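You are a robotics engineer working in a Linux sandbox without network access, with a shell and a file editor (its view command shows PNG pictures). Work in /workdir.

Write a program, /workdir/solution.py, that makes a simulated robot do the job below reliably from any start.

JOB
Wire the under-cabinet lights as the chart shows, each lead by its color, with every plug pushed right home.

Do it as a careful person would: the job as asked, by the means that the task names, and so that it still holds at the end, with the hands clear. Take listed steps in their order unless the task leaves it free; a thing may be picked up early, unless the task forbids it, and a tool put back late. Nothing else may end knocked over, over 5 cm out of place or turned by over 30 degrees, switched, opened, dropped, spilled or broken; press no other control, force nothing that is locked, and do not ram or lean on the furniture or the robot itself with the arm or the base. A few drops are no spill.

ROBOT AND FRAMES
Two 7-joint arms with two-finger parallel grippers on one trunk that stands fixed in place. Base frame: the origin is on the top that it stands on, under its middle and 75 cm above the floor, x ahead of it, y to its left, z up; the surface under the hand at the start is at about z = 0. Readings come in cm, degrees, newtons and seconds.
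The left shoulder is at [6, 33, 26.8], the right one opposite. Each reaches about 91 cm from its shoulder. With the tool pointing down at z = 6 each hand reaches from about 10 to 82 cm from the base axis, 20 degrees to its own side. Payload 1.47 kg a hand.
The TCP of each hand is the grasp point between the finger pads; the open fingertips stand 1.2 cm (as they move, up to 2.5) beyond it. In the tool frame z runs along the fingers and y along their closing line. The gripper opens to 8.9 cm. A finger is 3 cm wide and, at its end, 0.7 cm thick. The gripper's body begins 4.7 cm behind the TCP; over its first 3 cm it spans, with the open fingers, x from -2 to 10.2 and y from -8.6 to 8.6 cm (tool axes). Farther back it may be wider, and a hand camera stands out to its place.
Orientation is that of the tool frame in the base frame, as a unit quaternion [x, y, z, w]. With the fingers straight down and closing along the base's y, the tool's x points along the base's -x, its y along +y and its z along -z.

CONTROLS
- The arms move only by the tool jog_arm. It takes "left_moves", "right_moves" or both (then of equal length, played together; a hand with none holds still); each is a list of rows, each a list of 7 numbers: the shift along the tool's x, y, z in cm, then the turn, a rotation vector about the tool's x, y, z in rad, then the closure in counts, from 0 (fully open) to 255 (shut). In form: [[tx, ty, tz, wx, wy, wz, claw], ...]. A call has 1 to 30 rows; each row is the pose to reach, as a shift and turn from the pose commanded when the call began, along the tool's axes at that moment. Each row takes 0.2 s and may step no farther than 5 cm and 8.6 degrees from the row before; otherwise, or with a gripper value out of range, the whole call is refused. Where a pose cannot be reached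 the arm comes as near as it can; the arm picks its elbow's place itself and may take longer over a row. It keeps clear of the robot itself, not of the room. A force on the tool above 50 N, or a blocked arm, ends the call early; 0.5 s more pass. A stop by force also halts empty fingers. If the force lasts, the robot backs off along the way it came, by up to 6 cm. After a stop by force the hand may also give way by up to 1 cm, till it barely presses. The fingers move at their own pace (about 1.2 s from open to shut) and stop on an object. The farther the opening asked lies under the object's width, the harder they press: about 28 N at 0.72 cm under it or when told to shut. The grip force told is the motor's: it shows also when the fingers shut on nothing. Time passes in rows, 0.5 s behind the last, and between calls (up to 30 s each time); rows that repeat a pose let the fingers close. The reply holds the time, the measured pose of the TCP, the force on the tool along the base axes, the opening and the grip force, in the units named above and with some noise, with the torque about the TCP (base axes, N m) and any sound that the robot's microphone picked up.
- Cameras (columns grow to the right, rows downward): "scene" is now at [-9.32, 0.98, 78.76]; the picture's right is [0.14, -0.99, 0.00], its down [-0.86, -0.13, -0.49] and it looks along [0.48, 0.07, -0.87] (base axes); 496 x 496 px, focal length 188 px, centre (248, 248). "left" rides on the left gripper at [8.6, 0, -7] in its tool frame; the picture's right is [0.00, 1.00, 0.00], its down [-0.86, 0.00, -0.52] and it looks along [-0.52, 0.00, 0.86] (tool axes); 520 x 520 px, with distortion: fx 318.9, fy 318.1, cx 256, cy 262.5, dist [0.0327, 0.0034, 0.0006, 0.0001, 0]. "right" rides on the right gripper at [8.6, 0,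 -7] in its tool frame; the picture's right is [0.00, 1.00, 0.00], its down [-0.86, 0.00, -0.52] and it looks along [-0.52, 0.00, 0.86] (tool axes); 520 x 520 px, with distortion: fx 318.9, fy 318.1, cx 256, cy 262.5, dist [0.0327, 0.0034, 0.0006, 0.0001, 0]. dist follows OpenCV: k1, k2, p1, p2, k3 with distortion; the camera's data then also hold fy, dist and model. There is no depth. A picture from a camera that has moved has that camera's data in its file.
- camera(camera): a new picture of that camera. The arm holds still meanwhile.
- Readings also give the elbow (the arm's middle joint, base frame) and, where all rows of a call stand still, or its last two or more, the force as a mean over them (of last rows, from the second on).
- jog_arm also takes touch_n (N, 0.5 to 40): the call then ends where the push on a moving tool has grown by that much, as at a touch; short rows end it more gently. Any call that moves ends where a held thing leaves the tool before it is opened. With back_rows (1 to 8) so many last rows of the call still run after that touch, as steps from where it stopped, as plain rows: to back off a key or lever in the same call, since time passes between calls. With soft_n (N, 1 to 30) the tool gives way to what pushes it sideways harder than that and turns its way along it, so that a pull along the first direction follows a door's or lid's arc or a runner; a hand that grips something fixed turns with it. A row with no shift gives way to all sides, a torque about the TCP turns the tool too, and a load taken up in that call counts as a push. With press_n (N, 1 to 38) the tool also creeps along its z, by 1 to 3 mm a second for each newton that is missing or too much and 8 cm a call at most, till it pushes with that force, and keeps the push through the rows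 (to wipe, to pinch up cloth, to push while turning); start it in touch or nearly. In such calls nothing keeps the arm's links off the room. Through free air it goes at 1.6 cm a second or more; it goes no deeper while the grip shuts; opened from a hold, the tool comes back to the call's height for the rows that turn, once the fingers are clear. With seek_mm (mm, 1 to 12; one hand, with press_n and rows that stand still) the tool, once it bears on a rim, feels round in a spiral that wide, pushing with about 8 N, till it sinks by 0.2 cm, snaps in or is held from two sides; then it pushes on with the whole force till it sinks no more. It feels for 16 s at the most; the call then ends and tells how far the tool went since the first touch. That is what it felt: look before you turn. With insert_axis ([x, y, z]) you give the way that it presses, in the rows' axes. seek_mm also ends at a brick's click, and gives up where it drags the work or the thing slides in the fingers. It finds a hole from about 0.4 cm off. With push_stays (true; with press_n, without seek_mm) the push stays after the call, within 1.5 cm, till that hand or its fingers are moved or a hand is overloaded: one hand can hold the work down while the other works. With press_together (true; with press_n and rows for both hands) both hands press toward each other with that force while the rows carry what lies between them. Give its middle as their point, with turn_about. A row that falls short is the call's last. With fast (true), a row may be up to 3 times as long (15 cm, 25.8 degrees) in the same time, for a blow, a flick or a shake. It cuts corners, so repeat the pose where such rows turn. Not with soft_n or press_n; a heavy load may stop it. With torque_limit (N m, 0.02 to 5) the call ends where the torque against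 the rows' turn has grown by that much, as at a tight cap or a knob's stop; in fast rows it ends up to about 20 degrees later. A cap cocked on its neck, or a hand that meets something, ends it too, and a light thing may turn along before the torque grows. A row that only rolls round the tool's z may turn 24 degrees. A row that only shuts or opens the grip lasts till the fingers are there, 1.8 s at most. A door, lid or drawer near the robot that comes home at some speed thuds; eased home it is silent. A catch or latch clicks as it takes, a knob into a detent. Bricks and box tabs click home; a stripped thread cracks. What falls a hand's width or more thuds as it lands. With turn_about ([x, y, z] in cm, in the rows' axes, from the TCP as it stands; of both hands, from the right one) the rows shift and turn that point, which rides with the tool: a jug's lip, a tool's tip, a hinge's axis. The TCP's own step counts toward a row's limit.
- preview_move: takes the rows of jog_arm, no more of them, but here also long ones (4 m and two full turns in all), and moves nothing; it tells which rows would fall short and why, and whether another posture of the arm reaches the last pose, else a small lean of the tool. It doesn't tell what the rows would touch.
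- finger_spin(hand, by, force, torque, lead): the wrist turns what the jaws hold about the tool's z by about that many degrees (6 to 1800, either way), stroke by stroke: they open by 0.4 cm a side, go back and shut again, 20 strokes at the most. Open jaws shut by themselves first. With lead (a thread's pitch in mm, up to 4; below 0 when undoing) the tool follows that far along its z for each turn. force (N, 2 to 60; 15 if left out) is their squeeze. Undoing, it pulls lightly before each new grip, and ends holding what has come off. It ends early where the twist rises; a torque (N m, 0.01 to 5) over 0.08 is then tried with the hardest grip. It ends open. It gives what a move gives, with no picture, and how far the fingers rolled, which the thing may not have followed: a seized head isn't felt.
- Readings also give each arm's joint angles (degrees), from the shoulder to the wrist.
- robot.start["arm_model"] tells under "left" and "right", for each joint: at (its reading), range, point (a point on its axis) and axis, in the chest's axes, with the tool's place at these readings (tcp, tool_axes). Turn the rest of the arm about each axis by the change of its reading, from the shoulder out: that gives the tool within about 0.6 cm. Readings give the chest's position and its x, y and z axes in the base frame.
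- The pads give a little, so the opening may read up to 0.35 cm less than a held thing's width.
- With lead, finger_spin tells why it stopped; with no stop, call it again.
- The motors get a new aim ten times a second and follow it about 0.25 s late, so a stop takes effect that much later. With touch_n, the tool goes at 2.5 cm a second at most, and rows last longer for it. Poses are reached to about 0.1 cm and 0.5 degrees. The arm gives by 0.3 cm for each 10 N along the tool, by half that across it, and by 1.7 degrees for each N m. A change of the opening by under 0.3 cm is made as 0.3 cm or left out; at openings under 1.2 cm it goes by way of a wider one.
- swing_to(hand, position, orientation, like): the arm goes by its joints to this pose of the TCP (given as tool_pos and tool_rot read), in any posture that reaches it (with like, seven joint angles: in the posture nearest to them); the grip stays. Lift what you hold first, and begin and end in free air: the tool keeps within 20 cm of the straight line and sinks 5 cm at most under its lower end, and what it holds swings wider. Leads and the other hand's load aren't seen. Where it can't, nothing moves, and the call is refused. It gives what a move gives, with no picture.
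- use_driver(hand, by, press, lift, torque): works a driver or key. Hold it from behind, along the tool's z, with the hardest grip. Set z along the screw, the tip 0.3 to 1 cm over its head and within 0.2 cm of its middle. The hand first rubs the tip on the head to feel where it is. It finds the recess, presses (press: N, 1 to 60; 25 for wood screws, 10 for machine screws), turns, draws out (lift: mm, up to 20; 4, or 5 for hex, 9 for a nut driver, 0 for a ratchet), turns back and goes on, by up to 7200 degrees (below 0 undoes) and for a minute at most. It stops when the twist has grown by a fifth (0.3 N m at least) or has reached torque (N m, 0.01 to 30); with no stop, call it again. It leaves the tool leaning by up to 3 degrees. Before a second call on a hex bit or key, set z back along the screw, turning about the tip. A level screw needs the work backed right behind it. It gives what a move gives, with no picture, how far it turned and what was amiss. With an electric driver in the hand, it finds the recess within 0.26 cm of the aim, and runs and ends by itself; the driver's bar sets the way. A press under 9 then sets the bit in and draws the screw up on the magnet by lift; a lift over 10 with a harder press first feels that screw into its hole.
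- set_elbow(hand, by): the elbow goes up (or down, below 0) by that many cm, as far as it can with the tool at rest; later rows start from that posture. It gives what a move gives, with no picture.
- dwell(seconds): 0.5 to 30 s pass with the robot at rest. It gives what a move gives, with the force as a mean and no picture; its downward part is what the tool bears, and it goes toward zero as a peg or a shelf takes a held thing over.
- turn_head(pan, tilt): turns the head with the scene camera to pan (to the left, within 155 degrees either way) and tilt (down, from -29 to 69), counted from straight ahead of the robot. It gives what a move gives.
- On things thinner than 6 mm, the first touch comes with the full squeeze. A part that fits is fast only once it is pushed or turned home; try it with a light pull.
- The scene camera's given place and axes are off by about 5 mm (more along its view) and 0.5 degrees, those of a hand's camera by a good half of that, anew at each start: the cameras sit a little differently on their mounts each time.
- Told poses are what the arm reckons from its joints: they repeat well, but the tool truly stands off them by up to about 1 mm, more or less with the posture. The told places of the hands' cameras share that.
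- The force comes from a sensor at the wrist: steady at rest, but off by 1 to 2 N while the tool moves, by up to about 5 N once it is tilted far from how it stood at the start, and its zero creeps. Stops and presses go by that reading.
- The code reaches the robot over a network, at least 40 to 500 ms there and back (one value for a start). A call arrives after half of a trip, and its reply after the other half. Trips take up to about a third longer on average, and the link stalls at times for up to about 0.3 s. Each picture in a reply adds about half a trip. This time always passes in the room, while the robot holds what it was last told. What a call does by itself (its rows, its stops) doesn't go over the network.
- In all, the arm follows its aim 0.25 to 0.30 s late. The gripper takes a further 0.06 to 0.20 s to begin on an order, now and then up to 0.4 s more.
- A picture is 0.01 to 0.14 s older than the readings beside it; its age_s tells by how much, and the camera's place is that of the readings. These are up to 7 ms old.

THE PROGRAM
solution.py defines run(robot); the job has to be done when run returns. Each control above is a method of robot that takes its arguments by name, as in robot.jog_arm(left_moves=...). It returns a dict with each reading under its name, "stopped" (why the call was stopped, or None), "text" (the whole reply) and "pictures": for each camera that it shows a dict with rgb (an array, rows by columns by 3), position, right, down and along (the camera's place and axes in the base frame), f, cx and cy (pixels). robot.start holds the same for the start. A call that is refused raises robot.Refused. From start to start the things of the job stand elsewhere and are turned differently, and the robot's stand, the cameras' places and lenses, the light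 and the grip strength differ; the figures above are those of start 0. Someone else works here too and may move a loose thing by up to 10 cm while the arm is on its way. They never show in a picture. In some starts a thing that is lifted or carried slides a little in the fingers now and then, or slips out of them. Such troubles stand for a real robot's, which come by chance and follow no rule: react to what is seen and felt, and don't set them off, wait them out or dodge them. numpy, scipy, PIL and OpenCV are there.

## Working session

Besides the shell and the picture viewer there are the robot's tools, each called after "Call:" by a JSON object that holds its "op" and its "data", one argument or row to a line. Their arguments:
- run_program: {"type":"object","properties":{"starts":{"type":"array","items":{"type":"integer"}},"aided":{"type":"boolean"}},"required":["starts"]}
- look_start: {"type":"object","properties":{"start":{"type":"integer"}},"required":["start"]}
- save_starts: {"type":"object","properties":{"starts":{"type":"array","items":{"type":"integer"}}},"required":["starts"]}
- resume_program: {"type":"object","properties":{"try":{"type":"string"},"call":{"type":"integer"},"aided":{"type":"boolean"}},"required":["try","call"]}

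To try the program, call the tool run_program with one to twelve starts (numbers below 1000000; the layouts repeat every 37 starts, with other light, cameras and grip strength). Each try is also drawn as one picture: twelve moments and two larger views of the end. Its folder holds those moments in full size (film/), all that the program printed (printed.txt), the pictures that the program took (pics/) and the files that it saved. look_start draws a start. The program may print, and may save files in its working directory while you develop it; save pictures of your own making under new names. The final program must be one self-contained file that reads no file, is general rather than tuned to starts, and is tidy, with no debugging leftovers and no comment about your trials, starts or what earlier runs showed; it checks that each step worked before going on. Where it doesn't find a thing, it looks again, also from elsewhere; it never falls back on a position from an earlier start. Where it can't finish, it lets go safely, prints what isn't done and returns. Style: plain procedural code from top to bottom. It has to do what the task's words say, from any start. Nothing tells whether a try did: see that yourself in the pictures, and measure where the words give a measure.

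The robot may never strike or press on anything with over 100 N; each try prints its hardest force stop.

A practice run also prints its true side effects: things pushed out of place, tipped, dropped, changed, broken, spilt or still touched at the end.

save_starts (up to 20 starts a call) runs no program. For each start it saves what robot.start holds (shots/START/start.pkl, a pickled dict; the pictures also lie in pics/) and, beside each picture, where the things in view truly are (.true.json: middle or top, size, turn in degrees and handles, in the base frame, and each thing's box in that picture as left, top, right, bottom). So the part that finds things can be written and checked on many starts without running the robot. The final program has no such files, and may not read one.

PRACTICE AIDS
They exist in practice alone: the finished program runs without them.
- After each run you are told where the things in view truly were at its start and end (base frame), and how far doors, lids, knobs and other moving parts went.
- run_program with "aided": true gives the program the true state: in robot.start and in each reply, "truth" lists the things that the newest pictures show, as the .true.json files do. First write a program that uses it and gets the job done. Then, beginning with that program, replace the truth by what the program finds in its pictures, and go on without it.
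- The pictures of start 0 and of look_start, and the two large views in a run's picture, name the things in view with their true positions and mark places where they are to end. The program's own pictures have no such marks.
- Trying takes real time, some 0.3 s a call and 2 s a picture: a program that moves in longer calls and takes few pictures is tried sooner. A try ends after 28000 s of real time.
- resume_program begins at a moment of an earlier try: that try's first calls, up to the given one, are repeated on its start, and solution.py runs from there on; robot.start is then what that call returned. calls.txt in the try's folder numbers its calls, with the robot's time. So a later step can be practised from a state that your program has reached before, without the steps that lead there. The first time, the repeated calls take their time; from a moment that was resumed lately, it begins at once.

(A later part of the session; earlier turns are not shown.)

View /workdir/dev/m1.png

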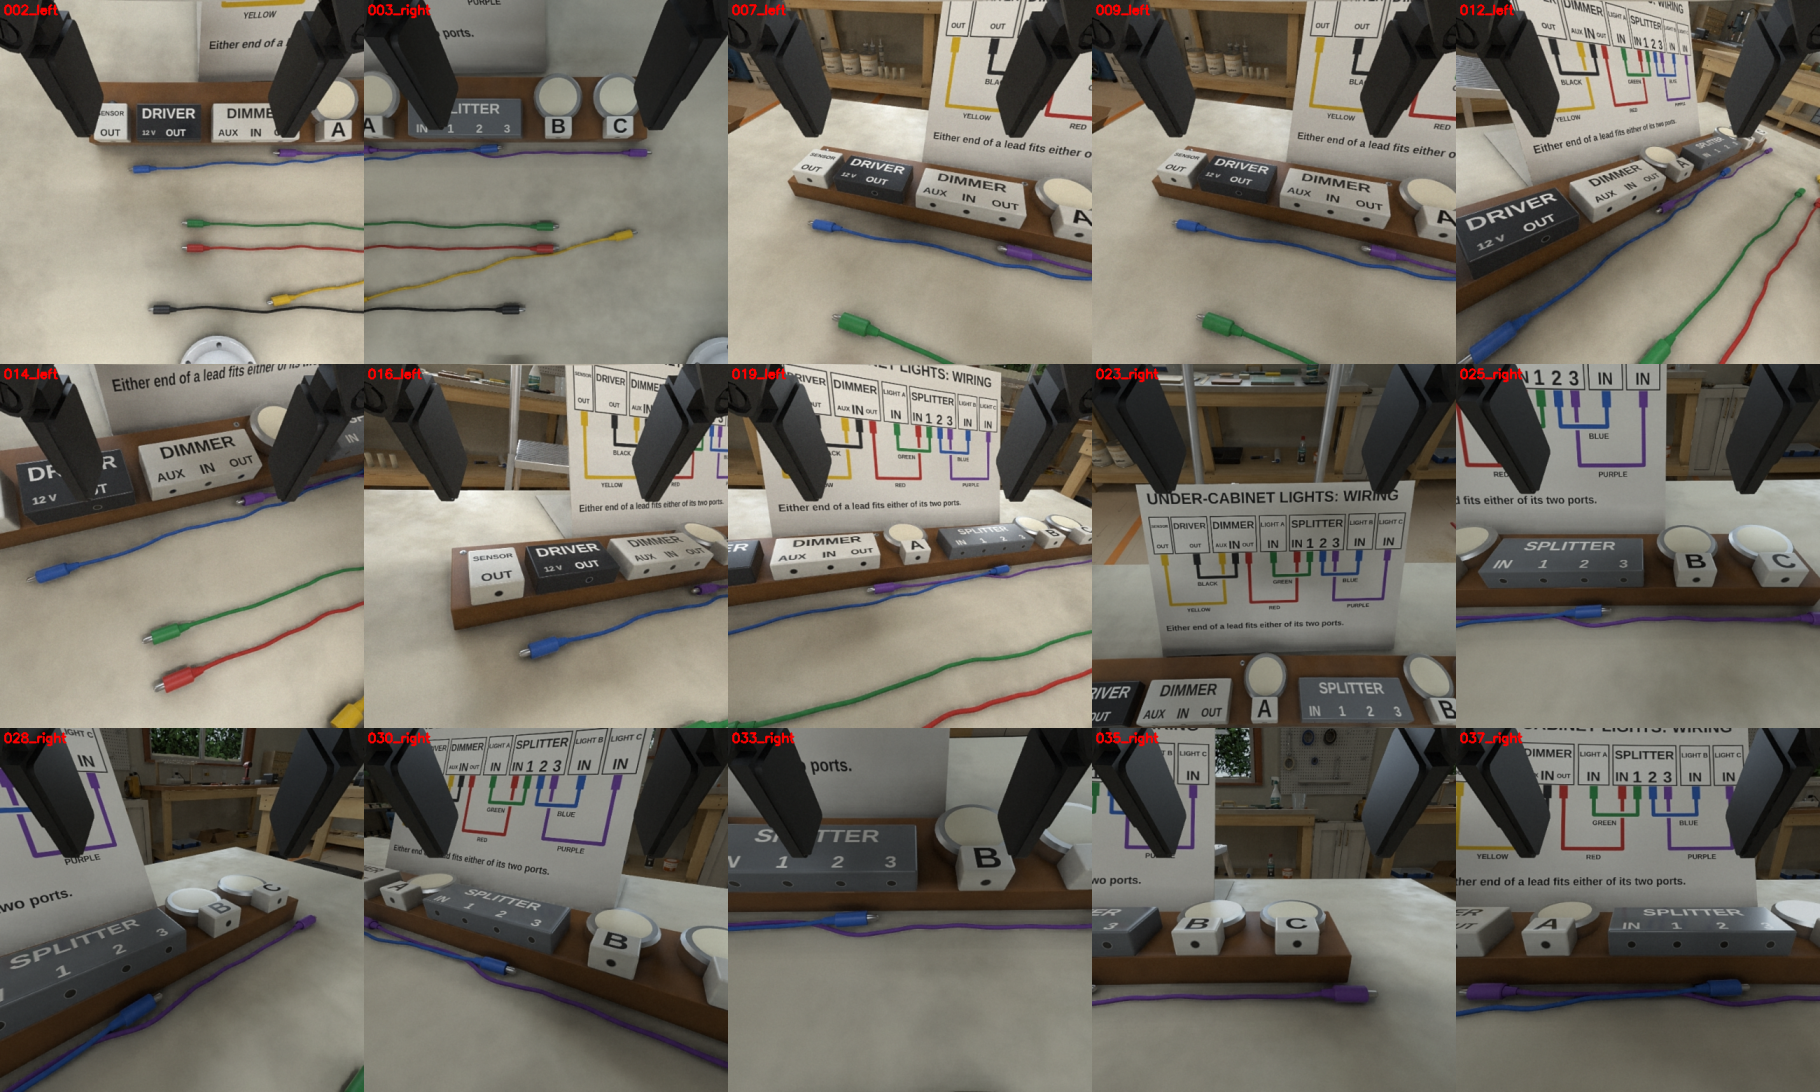

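```bash
cd /workdir && ls && wc -l src/*.py dev/*.py && cat src/10_head.py src/20_motion.py src/30_rail.py
```

```text
dev
pics
runs
shots
solution.py
src
start0
   82 src/10_head.py
   69 src/20_motion.py
   38 src/30_rail.py
   42 dev/ba.py
   30 dev/base.py
   40 dev/coarse.py
   23 dev/collect.py
   17 dev/geo.py
   35 dev/kin.py
   25 dev/m3.py
    9 dev/mont.py
   10 dev/mp.py
   10 dev/st.py
   28 dev/top.py
  458 total
"""Wire the under-cabinet lights as the chart shows.

Lengths are in cm and angles in degrees. The rail frame has s along the rail (to the right,
seen from the front), t into the rail and z up, from the foot of the middle of its front.
A tool pose is (position, (yaw, pitch, roll)): with all angles zero the fingers point down
and a held plug points along the base's x, away from the hand camera.
"""
import cv2
import numpy as np
from scipy.optimize import least_squares, minimize
from scipy.spatial.transform import Rotation

# The rail: its ports from left to right, and its devices (from s, to s, depth, grey level).
PORT_S = np.array([-32.4, -23.4, -16.2, -12.4, -8.6, -1.4, 5.5, 9.2, 13.0, 16.7, 23.6, 31.9])
PORT_NAMES = ["sensor OUT", "driver OUT", "dimmer AUX", "dimmer IN", "dimmer OUT", "light A",
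              "splitter IN", "splitter 1", "splitter 2", "splitter 3", "light B", "light C"]
DEVICES = [(-34.8, -30.1, 5.0, 222), (-28.7, -20.0, 5.0, 56), (-18.2, -6.6, 5.0, 222), (-3.2, 0.4, 2.6, 222),
           (3.7, 18.6, 5.0, 113), (21.8, 25.4, 2.6, 222), (30.1, 33.7, 2.6, 222)]
RAIL_HALF, RAIL_DEPTH, BOARD_TOP, DEVICE_TOP, PORT_Z = 36.5, 9.0, 3.0, 5.4, 4.2

COLORS = ["red", "yellow", "green", "blue", "purple", "black"]
SIDE = {"left": 1, "right": -1}
OPEN, SHUT = 8.9, 0.0
UP = np.array([0.0, 0.0, 1.0])


# ---------------------------------------------------------------- geometry

def heading(yaw):
    return np.array([np.cos(np.radians(yaw)), np.sin(np.radians(yaw)), 0.0])


def bearing(vector):
    return float(np.degrees(np.arctan2(vector[1], vector[0])))


def wrap(angle):
    return (angle + 180.0) % 360.0 - 180.0


def tool_axes(angles):
    yaw, pitch, roll = angles
    return Rotation.from_euler("ZYX", [yaw, -pitch, roll], degrees=True).as_matrix() @ np.diag([-1.0, 1.0, -1.0])


def rail_axes(rail):
    return np.array([heading(rail["yaw"] - 90), heading(rail["yaw"]), UP])


def from_rail(rail, s, t, z=0.0):
    return rail["origin"] + np.stack(np.broadcast_arrays(s, t, z), -1) @ rail_axes(rail)


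def to_rail(rail, points):
    return (points - rail["origin"]) @ rail_axes(rail).T


def project(picture, points):
    """Pixel places of points in the base frame."""
    rays = np.asarray(points, float) - picture["position"]
    depth = np.maximum(rays @ picture["along"], 1e-3)
    x = np.clip(rays @ picture["right"] / depth, -3, 3)
    y = np.clip(rays @ picture["down"] / depth, -3, 3)
    k1, k2, p1, p2, k3 = picture.get("dist", np.zeros(5))
    r2 = x * x + y * y
    gain = 1 + r2 * (k1 + r2 * (k2 + r2 * k3))
    u = x * gain + 2 * p1 * x * y + p2 * (r2 + 2 * x * x)
    v = y * gain + 2 * p2 * x * y + p1 * (r2 + 2 * y * y)
    return np.stack([picture["f"] * u + picture["cx"], picture.get("fy", picture["f"]) * v + picture["cy"]], -1)


def sample(picture, image, points):
    """The values of an image at a grid of points in the base frame; zero outside the picture."""
    return cv2.remap(image, project(picture, points).astype(np.float32), None, cv2.INTER_LINEAR)


def remount(picture, error):
    """The picture with its camera shifted and turned by an error of the mount."""
    axes = np.stack([picture["right"], picture["down"], picture["along"]], 1)
    right, down, along = (axes @ Rotation.from_rotvec(error[3:]).as_matrix()).T
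    return dict(picture, position=picture["position"] + axes @ error[:3], right=right, down=down, along=along)


# ---------------------------------------------------------------- moving

def measured(job, hand):
    """The tool's pose as it reads, with the yaw counted on from the one last aimed at."""
    axes = Rotation.from_quat(job["reading"][hand + "_tool_rot"]).as_matrix() @ np.diag([-1.0, 1.0, -1.0])
    yaw, pitch, roll = Rotation.from_matrix(axes).as_euler("ZYX", degrees=True)
    last = job["aim"][hand][1][0] if hand in job["aim"] else 0.0
    return np.array(job["reading"][hand + "_tool_pos"], float), np.array([last + wrap(yaw - last), -pitch, roll])


def claw(opening):
    return 255.0 if opening <= SHUT else float(np.clip(250 - 27.9 * opening, 0, 255) if opening < OPEN else 0)


def row(start, pose, opening):
    axes = tool_axes(start[1])
    turn = Rotation.from_matrix(axes.T @ tool_axes(pose[1])).as_rotvec()
    return [float(x) for x in (*(axes.T @ (pose[0] - start[0])), *turn, claw(opening))]


def between(start, goal, share):
    return start[0] + share * (goal[0] - start[0]), start[1] + share * (goal[1] - start[1])


def jog(job, goals, step=4.0, hold=0, **options):
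    """Take one hand or both straight to their poses. Tells whether they got there unhindered."""
    starts = {hand: job["aim"][hand] for hand in goals}
    goals = {hand: (np.array(p, float), np.array(a, float)) for hand, (p, a) in goals.items()}
    count = max(max(np.linalg.norm(goals[h][0] - starts[h][0]) / step,
                    np.abs(goals[h][1] - starts[h][1]).sum() / 8.3, 1) for h in goals)
    shares = np.linspace(0, 1, int(np.ceil(count)) + 1)[1:]
    job["heard"] = ""
    for part in np.array_split(shares, int(np.ceil(len(shares) / 20))):
        part = [*part, *[1.0] * (hold if part[-1] == 1 else 0)]
        moves = {h + "_moves": [row(job["aim"][h], between(starts[h], goals[h], k), job["opening"][h]) for k in part]
                 for h in goals}
        reply = job["reading"] = job["robot"].jog_arm(**moves, **options)
        job["heard"] += str(reply.get("heard", ""))
        arrived = not reply["stopped"]
        for hand in goals:
            first = job["aim"][hand][1]
            job["aim"][hand] = aim = between(starts[hand], goals[hand], part[-1])
            if reply["stopped"]:
                job["aim"][hand] = aim[0], (first + aim[1]) / 2
                job["aim"][hand] = measured(job, hand)
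            position, angles = measured(job, hand)
            arrived &= np.linalg.norm(position - aim[0]) < 1.5 and np.abs(angles - aim[1]).max() < 4
        if not arrived:
            return False
    return True


def move(job, hand, position, angles=None, **options):
    return jog(job, {hand: (position, job["aim"][hand][1] if angles is None else angles)}, **options)


def look(job, hand):
    picture = job["robot"].camera(camera=hand)["pictures"][hand]
    return remount(picture, job["mount"][hand])


def viewing_pose(target, angles, distance, below):
    """The pose in which the hand camera has the target at that distance, so far below its axis."""
    axes = tool_axes(angles)
    slope = np.radians(31.15 - below)
    sight = axes @ [-np.sin(slope), 0.0, np.cos(slope)]
    return target - distance * sight - axes @ [8.6, 0.0, -7.0], np.array(angles, float)


# ---------------------------------------------------------------- the rail

def rail_features(rgb):
    logs = np.log(cv2.GaussianBlur(rgb.astype(np.float32), (0, 0), 1) + 8)
    return np.dstack([logs.mean(2), 2 * (logs[..., 0] - logs[..., 2])])


def rail_template(cell):
    s, t = np.meshgrid(np.arange(-40, 40, cell / 2), np.arange(-3, 12, cell / 2))
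    image = np.full(s.shape + (3,), (190, 185, 172), np.float32)
    image[(np.abs(s) < RAIL_HALF) & (t > -2.2) & (t < RAIL_DEPTH - 1.5)] = 105, 65, 35
    for first, last, depth, grey in DEVICES:
        if depth < 3:
            image[np.hypot(s - (first + last) / 2, t - 5.2) < 3.2] = 200, 195, 180
        image[(s > first) & (s < last) & (t > -1.2) & (t < depth)] = grey
    return rail_features(cv2.resize(image, None, fx=0.5, fy=0.5, interpolation=cv2.INTER_AREA))


def match_rail(picture, centre, yaws, span, cell):
    """The best match of the rail's top view near a centre, as (score, rail)."""
    template = rail_template(cell)
    s, t = np.meshgrid(np.arange(-40 - span, 40 + span, cell), np.arange(-3 - span, 12 + span, cell))
    best = -1.0, None
    for yaw in yaws:
        frame = {"origin": centre, "yaw": yaw}
        view = sample(picture, picture["rgb"], from_rail(frame, s, t, DEVICE_TOP))
        scores = cv2.matchTemplate(rail_features(view), template, cv2.TM_CCOEFF_NORMED)
        _, score, _, (i, j) = cv2.minMaxLoc(scores)
        if score > best[0]:
            best = score, {"origin": from_rail(frame, i * cell - span, j * cell - span), "yaw": yaw}
    return best


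def rail_in_scene(picture):
    _, rail = match_rail(picture, np.array([45.0, 0.0, 0.0]), np.arange(-180, 180, 3.0), 36, 0.75)
    return match_rail(picture, rail["origin"], rail["yaw"] + np.arange(-3, 3.1, 0.25), 3, 0.25)
```

```bash
cd /workdir && cat dev/collect.py dev/kin.py dev/ba.py dev/geo.py dev/mp.py; ls runs; nproc; free -g
```

```text
import pickle
def run(robot):
    job={"robot":robot,"reading":robot.start,"aim":{},"opening":{h:OPEN for h in SIDE},"mount":{h:np.zeros(6) for h in SIDE}}
    for h in SIDE: job["aim"][h]=measured(job,h)
    sc,rail=rail_in_scene(robot.start["pictures"]["scene"]); print(sc,rail)
    D={'rail':rail,'pics':[]}
    def snap(h,tag):
        r=robot.camera(camera=h); D['pics'].append((tag,h,r['pictures'][h],r.get('truth'),job['reading']))
    park={h:(np.array([22,52*SIDE[h],30.]),np.array([90.*SIDE[h],0,0])) for h in SIDE}
    Y=rail['yaw']
    ok=jog(job,{h:viewing_pose(from_rail(rail,-22*SIDE[h],-5.5),(Y,-31,0),36,0) for h in SIDE},hold=1)
    for h in SIDE: snap(h,'survey')
    ok=[ok,jog(job,park)]
    print([job['reading'][h+'_joint angles'] for h in SIDE])
    for h in SIDE:
        g=SIDE[h]; s0=-12.4 if g>0 else 18
        if g<0:
            ok.append(move(job,h,*viewing_pose(from_rail(rail,0,18,17),(Y,15,0),36,5),hold=1)); snap(h,'chart')
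        for ds,yaw,pitch,dist,below in [(0,0,20,22,10),(0,35*g,30,20,10),(0,-25*g,30,20,10),(0,0,0,17,-5),(-12*g,0,35,19,10),(12*g,0,35,19,10)]:
            ok.append(move(job,h,*viewing_pose(from_rail(rail,s0+ds,0,4.2),(Y+yaw,pitch,0),dist,below),hold=1)); snap(h,'cal')
        ok.append(jog(job,{h:park[h]}))
    print([int(o) for o in ok],[job['reading'][h+'_joint angles'] for h in SIDE])
    pickle.dump(D,open('data.pkl','wb'))
import pickle,numpy as np
from scipy.spatial.transform import Rotation as Rot
from scipy.optimize import least_squares
st=pickle.load(open('shots/20/start.pkl','rb')); M=st['arm_model']; C=np.array(st['chest position'])
def down(yaw=0,pitch=0,roll=0):
    return Rot.from_euler('ZYX',[yaw,-pitch,roll],degrees=True).as_matrix()@np.diag([-1.,1,-1])
def fk(h,q):
    m=M[h]; R=np.eye(3); t=np.zeros(3); pts=[]
    for a,p,ax,qq in zip(m['at'],m['point'],m['axis'],q):
        p=np.array(p); pts.append(R@p+t+C)
        r=Rot.from_rotvec(np.array(ax)/np.linalg.norm(ax)*np.radians(qq-a)).as_matrix()
        t=t+R@(p-r@p); R=R@r
    return R@np.array(m['tcp'])+t+C,R@np.array(m['tool_axes']).T,np.array(pts)
def ik(h,p,R,q0,ew=0):
    lo,hi=np.array(M[h]['range']).T
    def f(q):
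        a,b,P=fk(h,q); return np.r_[a-p,30*Rot.from_matrix(b@R.T).as_rotvec(),ew*(P[3,2]-70)]
    s=least_squares(f,np.clip(q0,lo+3,hi-3),bounds=(lo+2,hi-2)); return s.x,np.linalg.norm(s.fun[:6])
def chartd(P):
    pts=np.vstack([np.linspace(P[i],P[i+1],10) for i in range(1,6)])
    ridge=np.array([[x,-30,26.5] for x in np.linspace(22,80,60)])
    return np.linalg.norm(pts[:,None]-ridge,axis=2).min()
if __name__=='__main__':
  np.set_printoptions(precision=0,suppress=True,linewidth=150)
  for h,q0 in(('right',[20,50,0,60,0,60,-70]),('left',[30,50,0,60,0,60,120])):
    for x in (84,75,68,60,40,20):
        for roll in range(0,61,5):
            R=down(-90,0,roll); p=np.array([x,-8.5+1.0,4.2])-R@[-0,0,2.]
            q,e=ik(h,p,R,q0,.002)
            if e<.05:
                P=fk(h,q)[2]; print(h,x,roll,q,P[3],P[4],round(chartd(P),1)); 
                if x>70:
                    R=down(-90,0,roll+10); q,e=ik(h,np.array([x,-8.5+1.0,4.2])-R@[-0,0,2.],R,q,.002);P=fk(h,q)[2]; print('  +10',q,P[3],P[4],round(chartd(P),1))
                break
        else: print(h,x,'no',e)
import sys; sys.path.insert(0,'dev')
from geo import *
from scipy.optimize import least_squares
D=pickle.load(open('runs/004_start0/shots.pkl','rb'))
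k=2080/1932
# rough clicks in montage coords
C={0:{8:(11,236),9:(80,237),10:(202,237),11:(347,236)},1:{6:(543,234),7:(609,234),8:(677,234),9:(741,234),10:(861,234)},
2:{5:(1081,236),6:(1202,236),7:(1268,237),8:(1334,237),9:(1400,237)},3:{2:(1477,235),3:(1546,236),4:(1614,236),5:(1739,236),6:(1860,236)},
4:{1:(78,719),2:(206,719),3:(272,719),4:(339,719),5:(460,719)},5:{0:(512,690),1:(700,690),2:(846,689),3:(924,689)},
6:{1:(981,686),2:(1129,686),3:(1205,686),4:(1281,686),5:(1428,686)},7:{3:(1482,687),4:(1560,687),5:(1705,687),6:(1843,686),7:(1919,686)},
8:{5:(52,1171),6:(194,1171),7:(269,1171),8:(345,1170),9:(421,1170)},9:{7:(546,1170),8:(625,1171),9:(699,1171),10:(838,1171)},10:{9:(981,1171),10:(1124,1171),11:(1292,1171)}}
obs=[]
for i,c in C.items():
    g=cv2.cvtColor(D[i][1]['rgb'],cv2.COLOR_RGB2GRAY).astype(np.float32)
    for j,(x,y) in c.items():
        u=519-((x+.5)*k-.5)%520; v=519-((y+.5)*k-.5)%520
        if j!=1:
          for it in range(4):
            P=cv2.getRectSubPix(g,(25,21 if i>4 else 11),(u,v)); w=np.clip(np.median(P)*.7+P.min()*.3-P,0,None)
            yy,xx=np.mgrid[:P.shape[0],:P.shape[1]]
            u+=(w*xx).sum()/w.sum()-12; v+=(w*yy).sum()/w.sum()-P.shape[0]//2
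        obs.append((i,j,u,v))
def cam(p,e):
    R=np.stack([p['right'],p['down'],p['along']],1); q=dict(p)
    q['position']=p['position']+R@e[:3]; R=R@Rot.from_rotvec(e[3:6]).as_matrix()
    q['right'],q['down'],q['along']=R.T; return q
def res(x):
    e=x[:6]; x0,yaw,z=x[6:9]; ys=x[9:]
    r=[]
    for i,j,u,v in obs:
        r+=list(proj(cam(D[i][1],e),[x0-yaw*ys[j],ys[j],z])-[u,v])
    return np.r_[r,e[:3]/.3*.5,e[3:]/.005*.5]
s=least_squares(res,np.r_[np.zeros(6),43,0,3,np.linspace(33,-25,12)],loss='soft_l1')
np.set_printoptions(precision=3,suppress=True,linewidth=150)
print(s.x[:9]);print(s.x[9:],np.diff(s.x[9:]));print(s.fun.std()); print(s.fun[:-6].reshape(-1,2).T)
e=s.x[:6]; pickle.dump(s.x,open('dev/ba.pkl','wb'))
x0,yaw,z=s.x[6:9]
ims=[]
for i in range(5,11):
    p=cam(D[i][1],e); y=p['position'][1]
    ims.append(rect(p,[x0-yaw*y,round(y)+8,6],[yaw,-1,0],[0,0,-1],16,7,.02)); print(round(y)+8)
cv2.imwrite('dev/m1.png',np.vstack([np.hstack(ims[i:i+2]) for i in (0,2,4)])[...,::-1])
import pickle,numpy as np,cv2,json
from scipy.spatial.transform import Rotation as Rot
def proj(p,X):
    d=np.asarray(X,float)-p['position']; z=d@p['along']; x=d@p['right']/z;y=d@p['down']/z
    if 'dist' in p:
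        k1,k2,p1,p2,k3=p['dist']; r=x*x+y*y; g=1+r*(k1+r*(k2+r*k3))
        x,y=x*g+2*p1*x*y+p2*(r+2*x*x),y*g+p1*(r+2*y*y)+2*p2*x*y
    return np.stack([p['f']*x+p['cx'],p.get('fy',p['f'])*y+p['cy']],-1)
def rect(p,o,a,b,w,h,res):
    i,j=np.meshgrid(np.arange(int(w/res))*res,np.arange(int(h/res))*res)
    X=np.array(o,float)+i[...,None]*np.array(a,float)+j[...,None]*np.array(b,float)
    uv=proj(p,X).astype(np.float32)
    return cv2.remap(p['rgb'],uv[...,0],uv[...,1],cv2.INTER_CUBIC)
def ray(p,uv):
    K=np.array([[p['f'],0,p['cx']],[0,p.get('fy',p['f']),p['cy']],[0,0,1]])
    n=cv2.undistortPoints(np.array(uv,float).reshape(-1,1,2),K,np.array(p.get('dist',np.zeros(5)),float)).reshape(-1,2)
    return n[:,:1]*p['right']+n[:,1:]*p['down']+p['along']
import sys,cv2,numpy as np
out=sys.argv[1]; n=int(sys.argv[2])
ims=[]
for f in sys.argv[3:]:
    im=cv2.imread(f)
    if 'scene' not in f and im.shape[0]==520: im=im[::-1,::-1].copy()
    im=cv2.resize(im,(520,520))
    cv2.putText(im,f.split('/')[-1][:-4],(5,20),0,.6,(0,0,255),2); ims.append(im)
while len(ims)%n: ims.append(ims[0]*0)
cv2.imwrite(out,np.vstack([np.hstack(ims[i:i+n]) for i in range(0,len(ims),n)]))
003_start0
004_start0
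005_start0
006_start0
007_start0
008_start13
008_start16
008_start25
008_start3
008_start8
008_start9
2
               total        used        free      shared  buff/cache   available
Mem:               3           0           3           0           0           3
Swap:              0           0           0
```

```bash
cd /workdir && ls runs/008_start3 runs/008_start3/pics; python dev/mp.py dev/m1.png 4 runs/008_start{3,16,25,8}/pics/00[1-2]_*.png 2>&1 | tail -3; cat dev/top.py dev/st.py; python -c "
import pickle
D=pickle.load(open('runs/008_start3/data.pkl','rb'))
print(D['pics'][0][3]); print(D['pics'][0][4]); print(D['pics'][0][2].keys())"
```

```text
runs/008_start3:
calls.txt
data.pkl
film
film.png
pics
printed.txt
solution.py

runs/008_start3/pics:
000_left.json
000_left.png
000_right.json
000_right.png
000_scene.json
000_scene.png
002_left.json
002_left.png
003_right.json
003_right.png
007_left.json
007_left.png
010_left.json
010_left.png
012_left.json
012_left.png
015_left.json
015_left.png
017_left.json
017_left.png
019_left.json
019_left.png
023_right.json
023_right.png
026_right.json
026_right.png
028_right.json
028_right.png
030_right.json
030_right.png
033_right.json
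033_right.png
035_right.json
035_right.png
038_right.json
038_right.png
import sys; sys.path.insert(0,'dev')
from geo import *
D=pickle.load(open('runs/004_start0/shots.pkl','rb'))
x=pickle.load(open('dev/ba.pkl','rb'))
def cam(p,e):
    R=np.stack([p['right'],p['down'],p['along']],1); q=dict(p)
    q['position']=p['position']+R@e[:3]; R=R@Rot.from_rotvec(e[3:6]).as_matrix()
    q['right'],q['down'],q['along']=R.T; return q
st=pickle.load(open('shots/0/start.pkl','rb'))['pictures']
rows=[]
for z in (5.4,3.0):
  for p in [st['left'],cam(st['right'],x[:6])]:
    im=rect(p,[54,46,z],[0,-1,0],[-1,0,0],80,14,.04).copy()
    for y in range(45,-34,-5):
        u=int((46-y)/.04); cv2.line(im,(u,0),(u,12),(0,255,0)); cv2.putText(im,str(y),(u+2,24),0,.5,(0,255,0))
    for xx in range(41,54,2):
        v=int((54-xx)/.04); cv2.line(im,(0,v),(12,v),(0,255,0)); cv2.putText(im,str(xx),(14,v+4),0,.5,(0,255,0))
    rows.append(im)
cv2.imwrite('dev/m1.png',np.vstack(rows)[...,::-1])
D=pickle.load(open('runs/005_start0/shots.pkl','rb'))
p=D[1][1]; r=D[1][2]; t=np.array(r['right_tool_pos'])
a=rect(p,t+[8,1.5,10],[-1,0,0],[0,0,-1],16,14,.025).copy()
p=D[0][1]; r=D[0][2]; t=np.array(r['right_tool_pos'])
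b=rect(p,t+[8,1.5,10],[-1,0,0],[0,0,-1],16,14,.025).copy()
im=np.hstack([a,b]); im=(255*(im/255.)**.6).astype(np.uint8)
for k in range(0,1280,40): im[::4,k]=(255,0,0)
for k in range(0,560,40): im[k,::4]=(255,0,0)
cv2.imwrite('dev/m2.png',im[...,::-1])
import pickle,sys,cv2,numpy as np,json
for s in range(37):
    d=pickle.load(open(f'shots/{s}/start.pkl','rb'))
    T={}
    for c in ['scene','left','right']:
        for t in json.load(open(f'shots/{s}/pics/000_{c}.true.json'))['things']:
            T[(t['name'],tuple(t['centre']))]=t
    ch=[t for t in T.values() if 'chart' in t['name']]
    P=np.array([t['centre'] for t in T.values() if 'plug' in t['name']])
    print(s,[(c['centre'],c['yaw']) for c in ch],len(P),P.min(0),P.max(0),set(t['name'] for t in T.values() if not any(w in t['name'] for w in ['plug','lead','chart'])),d['left_tool_pos'],d['right_tool_pos'],d['head pan, tilt'],d['pictures']['scene']['f'],d['pictures']['scene']['rgb'].shape[0],d['pictures']['left']['f'],d['pictures']['left']['rgb'].shape[0])
[{'name': 'black lead', 'centre': [19.9, 7.1, 0.2], 'corners': [[21.1, -11.9, 0.6], [21.1, -11.9, 0.6], [18.8, 26.0, 0.6], [18.8, 26.0, 0.6]], 'top_z': 0.6}, {'name': 'black plug', 'centre': [18.6, 28.1, 0.6], 'size': [1.2, 1.2, 4.6], 'yaw': 4.0, 'tilt': 90, 'foot_top_z': [0.0, 1.2]}, {'name': 'black plug', 'centre': [21.2, -14.0, 0.6], 'size': [1.2, 1.2, 4.6], 'yaw': -176.0, 'tilt': 90, 'foot_top_z': [0.0, 1.2]}, {'name': 'yellow lead', 'centre': [22.3, -10.7, 0.2], 'corners': [[21.9, -29.7, 0.6], [22.8, 8.3, 0.6], [22.8, 8.3, 0.6], [21.9, -29.7, 0.6]], 'top_z': 0.6}, {'name': 'yellow plug', 'centre': [22.9, 10.4, 0.6], 'size': [1.2, 1.2, 4.6], 'yaw': -1.0, 'tilt': 90, 'foot_top_z': [0.0, 1.2]}, {'name': 'yellow plug', 'centre': [21.8, -31.7, 0.6], 'size': [1.2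, 1.2, 4.6], 'yaw': 179.0, 'tilt': 90, 'foot_top_z': [0.0, 1.2]}, {'name': 'red lead', 'centre': [29.1, -3.8, 0.2], 'corners': [[27.5, -22.8, 0.6], [30.6, 15.1, 0.6], [30.6, 15.1, 0.6], [27.5, -22.8, 0.6]], 'top_z': 0.6}, {'name': 'red plug', 'centre': [30.8, 17.2, 0.6], 'size': [1.2, 1.2, 4.6], 'yaw': -5.0, 'tilt': 90, 'foot_top_z': [0.0, 1.2]}, {'name': 'red plug', 'centre': [27.3, -24.8, 0.6], 'size': [1.2, 1.2, 4.6], 'yaw': 175.0, 'tilt': 90, 'foot_top_z': [0.0, 1.2]}, {'name': 'green lead', 'centre': [31.5, -10.9, 0.2], 'corners': [[32.0, -29.9, 0.6], [32.0, -29.9, 0.6], [31.7, 8.1, 0.6], [31.7, 8.1, 0.6]], 'top_z': 0.6}, {'name': 'green plug', 'centre': [31.8, 10.1, 0.6], 'size': [1.2, 1.2, 4.6], 'yaw': -3.0, 'tilt': 90, 'foot_top_z': [0.0, 1.2]}, {'name': 'green plug', 'centre': [32.1, -32.0, 0.6], 'size': [1.2, 1.2, 4.6], 'yaw': -177.0, 'tilt': 90, 'foot_top_z': [0.0, 1.2]}, {'name': 'blue lead', 'centre': [37.9, 0.1, 0.2], 'corners': [[35.5, -18.8, 0.6], [40.5, 18.9, 0.6], [40.5, 18.9, 0.6], [35.5, -18.8, 0.6]], 'top_z': 0.6}, {'name': 'blue plug', 'centre': [40.8, 20.9, 0.6], 'size': [1.2, 1.2, 4.6], 'yaw': -8.0, 'tilt': 90, 'foot_top_z': [0.0, 1.2]}, {'name': 'blue plug', 'centre': [35.3, -20.8, 0.6], 'size': [1.2, 1.2, 4.6], 'yaw': 172.0, 'tilt': 90, 'foot_top_z': [0.0, 1.2]}, {'name': 'purple lead', 'centre': [39.0, -8.2, 0.2], 'corners': [[36.8, -27.0, 0.6], [41.6, 10.6, 0.6], [41.6, 10.6, 0.6], [36.8, -27.0, 0.6]], 'top_z': 0.6}]
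{'stopped': None, 'text': "clock: 2.2\nleft_tool_pos: [41.34, 18.75, 25.58]\nleft_tool_rot: [0.008, 0.963, 0.001, -0.268]\nleft_wrist_force: [0.4, -0.4, -0.3]\nleft_wrist_torque: [0.04, 0.09, -0.03]\nleft_grip_width: 8.87\nleft_finger_force: 0.0\nleft_joint angles: [34.8, 7.4, -19.6, 103.4, 9.9, 99.9, -167.1]\nleft_elbow: [14.1, 29.48, 55.19]\nright_tool_pos: [40.59, -25.24, 25.61]\nright_tool_rot: [0.008, 0.964, 0.004, -0.265]\nright_wrist_force: [0.4, -0.4, 0.0]\nright_wrist_torque: [0.05, 0.04, -0.04]\nright_grip_width: 8.87\nright_finger_force: 0.0\nright_joint angles: [60.1, 4.1, -52.7, 108.7, 7.3, 99.4, -173.3]\nright_elbow: [12.18, -30.5, 55.81]\nleft joints allow a turn about the tool's z of: [10.0, -340.0]\nright joints allow a turn about the tool's z of: [360.0, 0.0]\nchest position: [0.0, 0.01, 26.8]\nchest axes: [[1.0, 0.0, 0.0], [0.0, 1.0, 0.0], [0.0, 0.0, 1.0]]\nhead pan, tilt: [-0.7, 60.1]", 'clock': 2.2, 'left_tool_pos': [41.34, 18.75, 25.58], 'left_tool_rot': [0.008, 0.963, 0.001, -0.268], 'left_wrist_force': [0.4, -0.4, -0.3], 'left_wrist_torque': [0.04, 0.09, -0.03], 'left_grip_width': 8.87, 'left_finger_force': 0.0, 'left_joint angles': [34.8, 7.4, -19.6, 103.4, 9.9, 99.9, -167.1], 'left_elbow': [14.1, 29.48, 55.19], 'right_tool_pos': [40.59, -25.24, 25.61], 'right_tool_rot': [0.008, 0.964, 0.004, -0.265], 'right_wrist_force': [0.4, -0.4, 0.0], 'right_wrist_torque': [0.05, 0.04, -0.04], 'right_grip_width': 8.87, 'right_finger_force': 0.0, 'right_joint angles': [60.1, 4.1, -52.7, 108.7, 7.3, 99.4, -173.3], 'right_elbow': [12.18, -30.5, 55.81], "left joints allow a turn about the tool's z of": [10.0, -340.0], "right joints allow a turn about the tool's z of": [360.0, 0.0], 'chest position': [0.0, 0.01, 26.8], 'chest axes': [[1.0, 0.0, 0.0], [0.0, 1.0, 0.0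], [0.0, 0.0, 1.0]], 'head pan, tilt': [-0.7, 60.1], 'truth': [{'name': 'black lead', 'centre': [19.9, 7.1, 0.2], 'corners': [[21.1, -11.9, 0.6], [21.1, -11.9, 0.6], [18.8, 26.0, 0.6], [18.8, 26.0, 0.6]], 'top_z': 0.6}, {'name': 'black plug', 'centre': [18.6, 28.1, 0.6], 'size': [1.2, 1.2, 4.6], 'yaw': 4.0, 'tilt': 90, 'foot_top_z': [0.0, 1.2]}, {'name': 'black plug', 'centre': [21.2, -14.0, 0.6], 'size': [1.2, 1.2, 4.6], 'yaw': -176.0, 'tilt': 90, 'foot_top_z': [0.0, 1.2]}, {'name': 'yellow lead', 'centre': [22.3, -10.7, 0.2], 'corners': [[21.9, -29.7, 0.6], [22.8, 8.3, 0.6], [22.8, 8.3, 0.6], [21.9, -29.7, 0.6]], 'top_z': 0.6}, {'name': 'yellow plug', 'centre': [22.9, 10.4, 0.6], 'size': [1.2, 1.2, 4.6], 'yaw': -1.0, 'tilt': 90, 'foot_top_z': [0.0, 1.2]}, {'name': 'yellow plug', 'centre': [21.8, -31.7, 0.6], 'size': [1.2, 1.2, 4.6], 'yaw': 179.0, 'tilt': 90, 'foot_top_z': [0.0, 1.2]}, {'name': 'red lead', 'centre': [29.1, -3.8, 0.2], 'corners': [[27.5, -22.8, 0.6], [30.6, 15.1, 0.6], [30.6, 15.1, 0.6], [27.5, -22.8, 0.6]], 'top_z': 0.6}, {'name': 'red plug', 'centre': [30.8, 17.2, 0.6], 'size': [1.2, 1.2, 4.6], 'yaw': -5.0, 'tilt': 90, 'foot_top_z': [0.0, 1.2]}, {'name': 'red plug', 'centre': [27.3, -24.8, 0.6], 'size': [1.2, 1.2, 4.6], 'yaw': 175.0, 'tilt': 90, 'foot_top_z': [0.0, 1.2]}, {'name': 'green lead', 'centre': [31.5, -10.9, 0.2], 'corners': [[32.0, -29.9, 0.6], [32.0, -29.9, 0.6], [31.7, 8.1, 0.6], [31.7, 8.1, 0.6]], 'top_z': 0.6}, {'name': 'green plug', 'centre': [31.8, 10.1, 0.6], 'size': [1.2, 1.2, 4.6], 'yaw': -3.0, 'tilt': 90, 'foot_top_z': [0.0, 1.2]}, {'name': 'green plug', 'centre': [32.1, -32.0, 0.6], 'size': [1.2, 1.2, 4.6], 'yaw': -177.0, 'tilt': 90, 'foot_top_z': [0.0, 1.2]}, {'name': 'blue lead', 'centre': [37.9, 0.1, 0.2], 'corners': [[35.5, -18.8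, 0.6], [40.5, 18.9, 0.6], [40.5, 18.9, 0.6], [35.5, -18.8, 0.6]], 'top_z': 0.6}, {'name': 'blue plug', 'centre': [40.8, 20.9, 0.6], 'size': [1.2, 1.2, 4.6], 'yaw': -8.0, 'tilt': 90, 'foot_top_z': [0.0, 1.2]}, {'name': 'blue plug', 'centre': [35.3, -20.8, 0.6], 'size': [1.2, 1.2, 4.6], 'yaw': 172.0, 'tilt': 90, 'foot_top_z': [0.0, 1.2]}, {'name': 'purple lead', 'centre': [39.0, -8.2, 0.2], 'corners': [[36.8, -27.0, 0.6], [41.6, 10.6, 0.6], [41.6, 10.6, 0.6], [36.8, -27.0, 0.6]], 'top_z': 0.6}], 'pictures': {}}
dict_keys(['position', 'right', 'down', 'along', 'f', 'cx', 'cy', 'fy', 'dist', 'model', 'age_s', 'rgb'])
```

```bash
cd /workdir && python dev/mp.py dev/m1.png 4 runs/008_start{3,16,25,8,9,13}/pics/00[23]_*.png; ls pics; python - <<'E'
import json
for s in range(37):
    T={}
    for c in ['scene','left','right']:
        for t in json.load(open(f'shots/{s}/pics/000_{c}.true.json'))['things']:
            T[(t['name'],tuple(t['centre']))]=t
    print(s,' '.join(f"{t['name'][0] if 'black' not in t['name'] else 'k'}({t['centre'][0]:.0f},{t['centre'][1]:.0f})" for t in T.values() if 'plug' in t['name']))
E
```

```text
0 k(30,45) r(31,33) r(30,-8) g(39,17) g(27,-22) b(39,34) b(41,-8) p(42,18) p(33,-22)
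1 k(12,17) k(21,-24) y(24,10) y(17,-31) r(24,18) r(28,-24) g(41,8) g(29,-32) b(33,25) b(31,-17)
2 r(29,32) r(40,-8) g(38,28) b(34,20) p(41,19) p(37,-23)
3 k(19,28) k(21,-14) y(23,10) y(22,-32) r(31,17) r(27,-25) g(32,10) g(32,-32) b(41,21) b(35,-21)
4 k(22,21) k(13,-20) y(23,9) y(23,-33) r(30,29) g(41,12) g(29,-28) b(37,19) b(40,-23) p(38,6)
5 k(21,29) y(26,10) y(17,-32) r(35,34) r(28,-7) g(31,3) g(36,-38) b(34,22) b(41,-20) p(38,12)
6 k(22,30) k(23,-12) y(17,18) r(28,22) r(28,-20) g(23,16) g(32,-26) b(40,18) b(42,-24) p(32,16)
7 k(24,22) k(21,-20) y(28,5) y(22,-36) r(28,15) r(21,-27) g(32,9) g(32,-33) b(40,16) b(34,-24)
8 k(19,8) k(16,-34) y(24,-6) y(25,-48) r(30,17) r(40,-24) g(30,-12) g(41,-52) b(40,13) b(34,-29)
9 k(16,-0) r(26,37) g(30,37) b(39,45) b(41,3) p(41,22) p(41,-20)
10 k(20,-21) y(26,7) y(25,-35) r(27,-14) g(30,12) g(29,-31) b(38,26) b(36,-16) p(40,8) p(34,-34)
11 k(23,27) k(22,-15) y(17,6) y(27,-35) r(26,29) r(26,-13) g(42,16) g(33,-26) b(41,28) b(38,-14)
12 k(24,22) k(17,-19) y(24,-5) y(32,-46) r(38,23) r(40,-19) g(30,16) g(30,-26) b(41,15) b(35,-26)
13 k(15,4) y(41,-10) r(29,10) g(31,2) b(41,8) b(40,-34) p(40,-3) p(38,-45)
14 g(30,11) g(31,-31) b(32,26) b(39,-15) p(38,14) p(28,-27)
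15 k(13,6) k(19,-35) y(18,4) y(28,-37) r(28,15) r(27,-27) g(30,-4) g(28,-46) b(38,11) b(35,-31)
16 k(20,26) y(25,10) y(21,-32) r(26,23) g(42,19) g(41,-23) b(38,30) b(42,-12) p(40,10) p(38,-32)
17 k(27,30) k(19,-11) y(25,8) y(20,-34) r(27,13) r(28,-29) g(32,5) g(32,-37) b(41,28) b(41,-14)
18 r(37,34) g(26,10) b(36,20) b(38,-22) p(38,10) p(40,-31)
19 y(26,9) y(22,-33) r(26,20) g(30,4) g(35,-38) b(38,21) b(34,-21) p(41,12) p(40,-30)
20 k(73,12) k(31,18) y(65,10) y(23,16) r(85,5) r(43,8) g(71,3) g(29,5) b(81,-6) b(39,-6)
21 k(12,26) r(30,22) g(41,22) g(39,-20) b(38,35) b(34,-7) p(37,15) p(35,-27)
22 k(22,21) k(19,-21) y(26,16) y(24,-26) r(30,21) r(29,-21) g(41,0) g(40,-42) b(39,23) b(39,-19)
23 k(69,14) k(27,22) y(63,9) y(21,8) r(73,9) r(32,15) g(66,4) g(24,3) b(82,1) b(39,2)
24 k(16,7) k(18,-35) y(19,16) y(22,-26) r(24,7) r(27,-35) g(39,15) g(29,-26) b(24,16) b(40,-21)
25 k(26,30) k(23,-11) y(24,18) r(30,17) r(26,-25) g(31,-4) g(38,-44) b(34,27) b(35,-15) p(41,6)
26 k(26,32) k(21,-10) y(32,12) y(23,-28) r(26,-18) g(29,16) g(32,-26) b(34,17) b(40,-24) p(38,7)
27 k(22,28) k(13,-14) y(17,14) y(23,-27) r(26,34) r(27,-7) g(25,20) g(32,-22) b(30,29) b(32,-13)
28 k(22,18) k(19,-24) y(18,8) y(27,-33) r(25,26) r(28,-16) g(36,7) g(32,-34) b(42,33) b(39,-9)
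29 k(17,-14) y(20,16) y(26,-26) r(38,35) r(38,-7) g(36,3) g(31,-38) b(31,29) b(35,-13) p(40,9)
30 y(23,11) r(31,-11) g(31,13) g(27,-29) b(36,27) b(41,-15) p(31,4) p(37,-37)
31 k(20,24) k(17,-18) y(25,16) y(12,-23) r(23,26) r(28,-16) g(25,0) g(40,-39) b(28,26) b(33,-16)
32 k(23,32) k(17,-10) y(15,22) y(24,-18) r(31,31) r(28,-11) g(38,33) g(42,-8) b(41,26) b(41,-16)
33 k(20,20) y(28,-36) r(27,-19) g(35,17) g(33,-25) b(30,28) b(28,-15) p(41,12) p(40,-30)
34 k(23,28) k(16,-14) y(23,13) y(26,-29) r(31,20) r(19,-19) g(25,4) g(30,-38) b(41,27) b(41,-15)
35 k(29,44) k(21,3) y(23,20) y(24,-22) r(28,32) r(29,-11) g(31,9) g(42,-31) b(36,42) b(42,0)
36 k(26,33) k(22,-8) y(23,16) r(37,21) r(27,-20) g(31,14) g(27,-28) b(32,30) b(41,-11) p(40,12)
```

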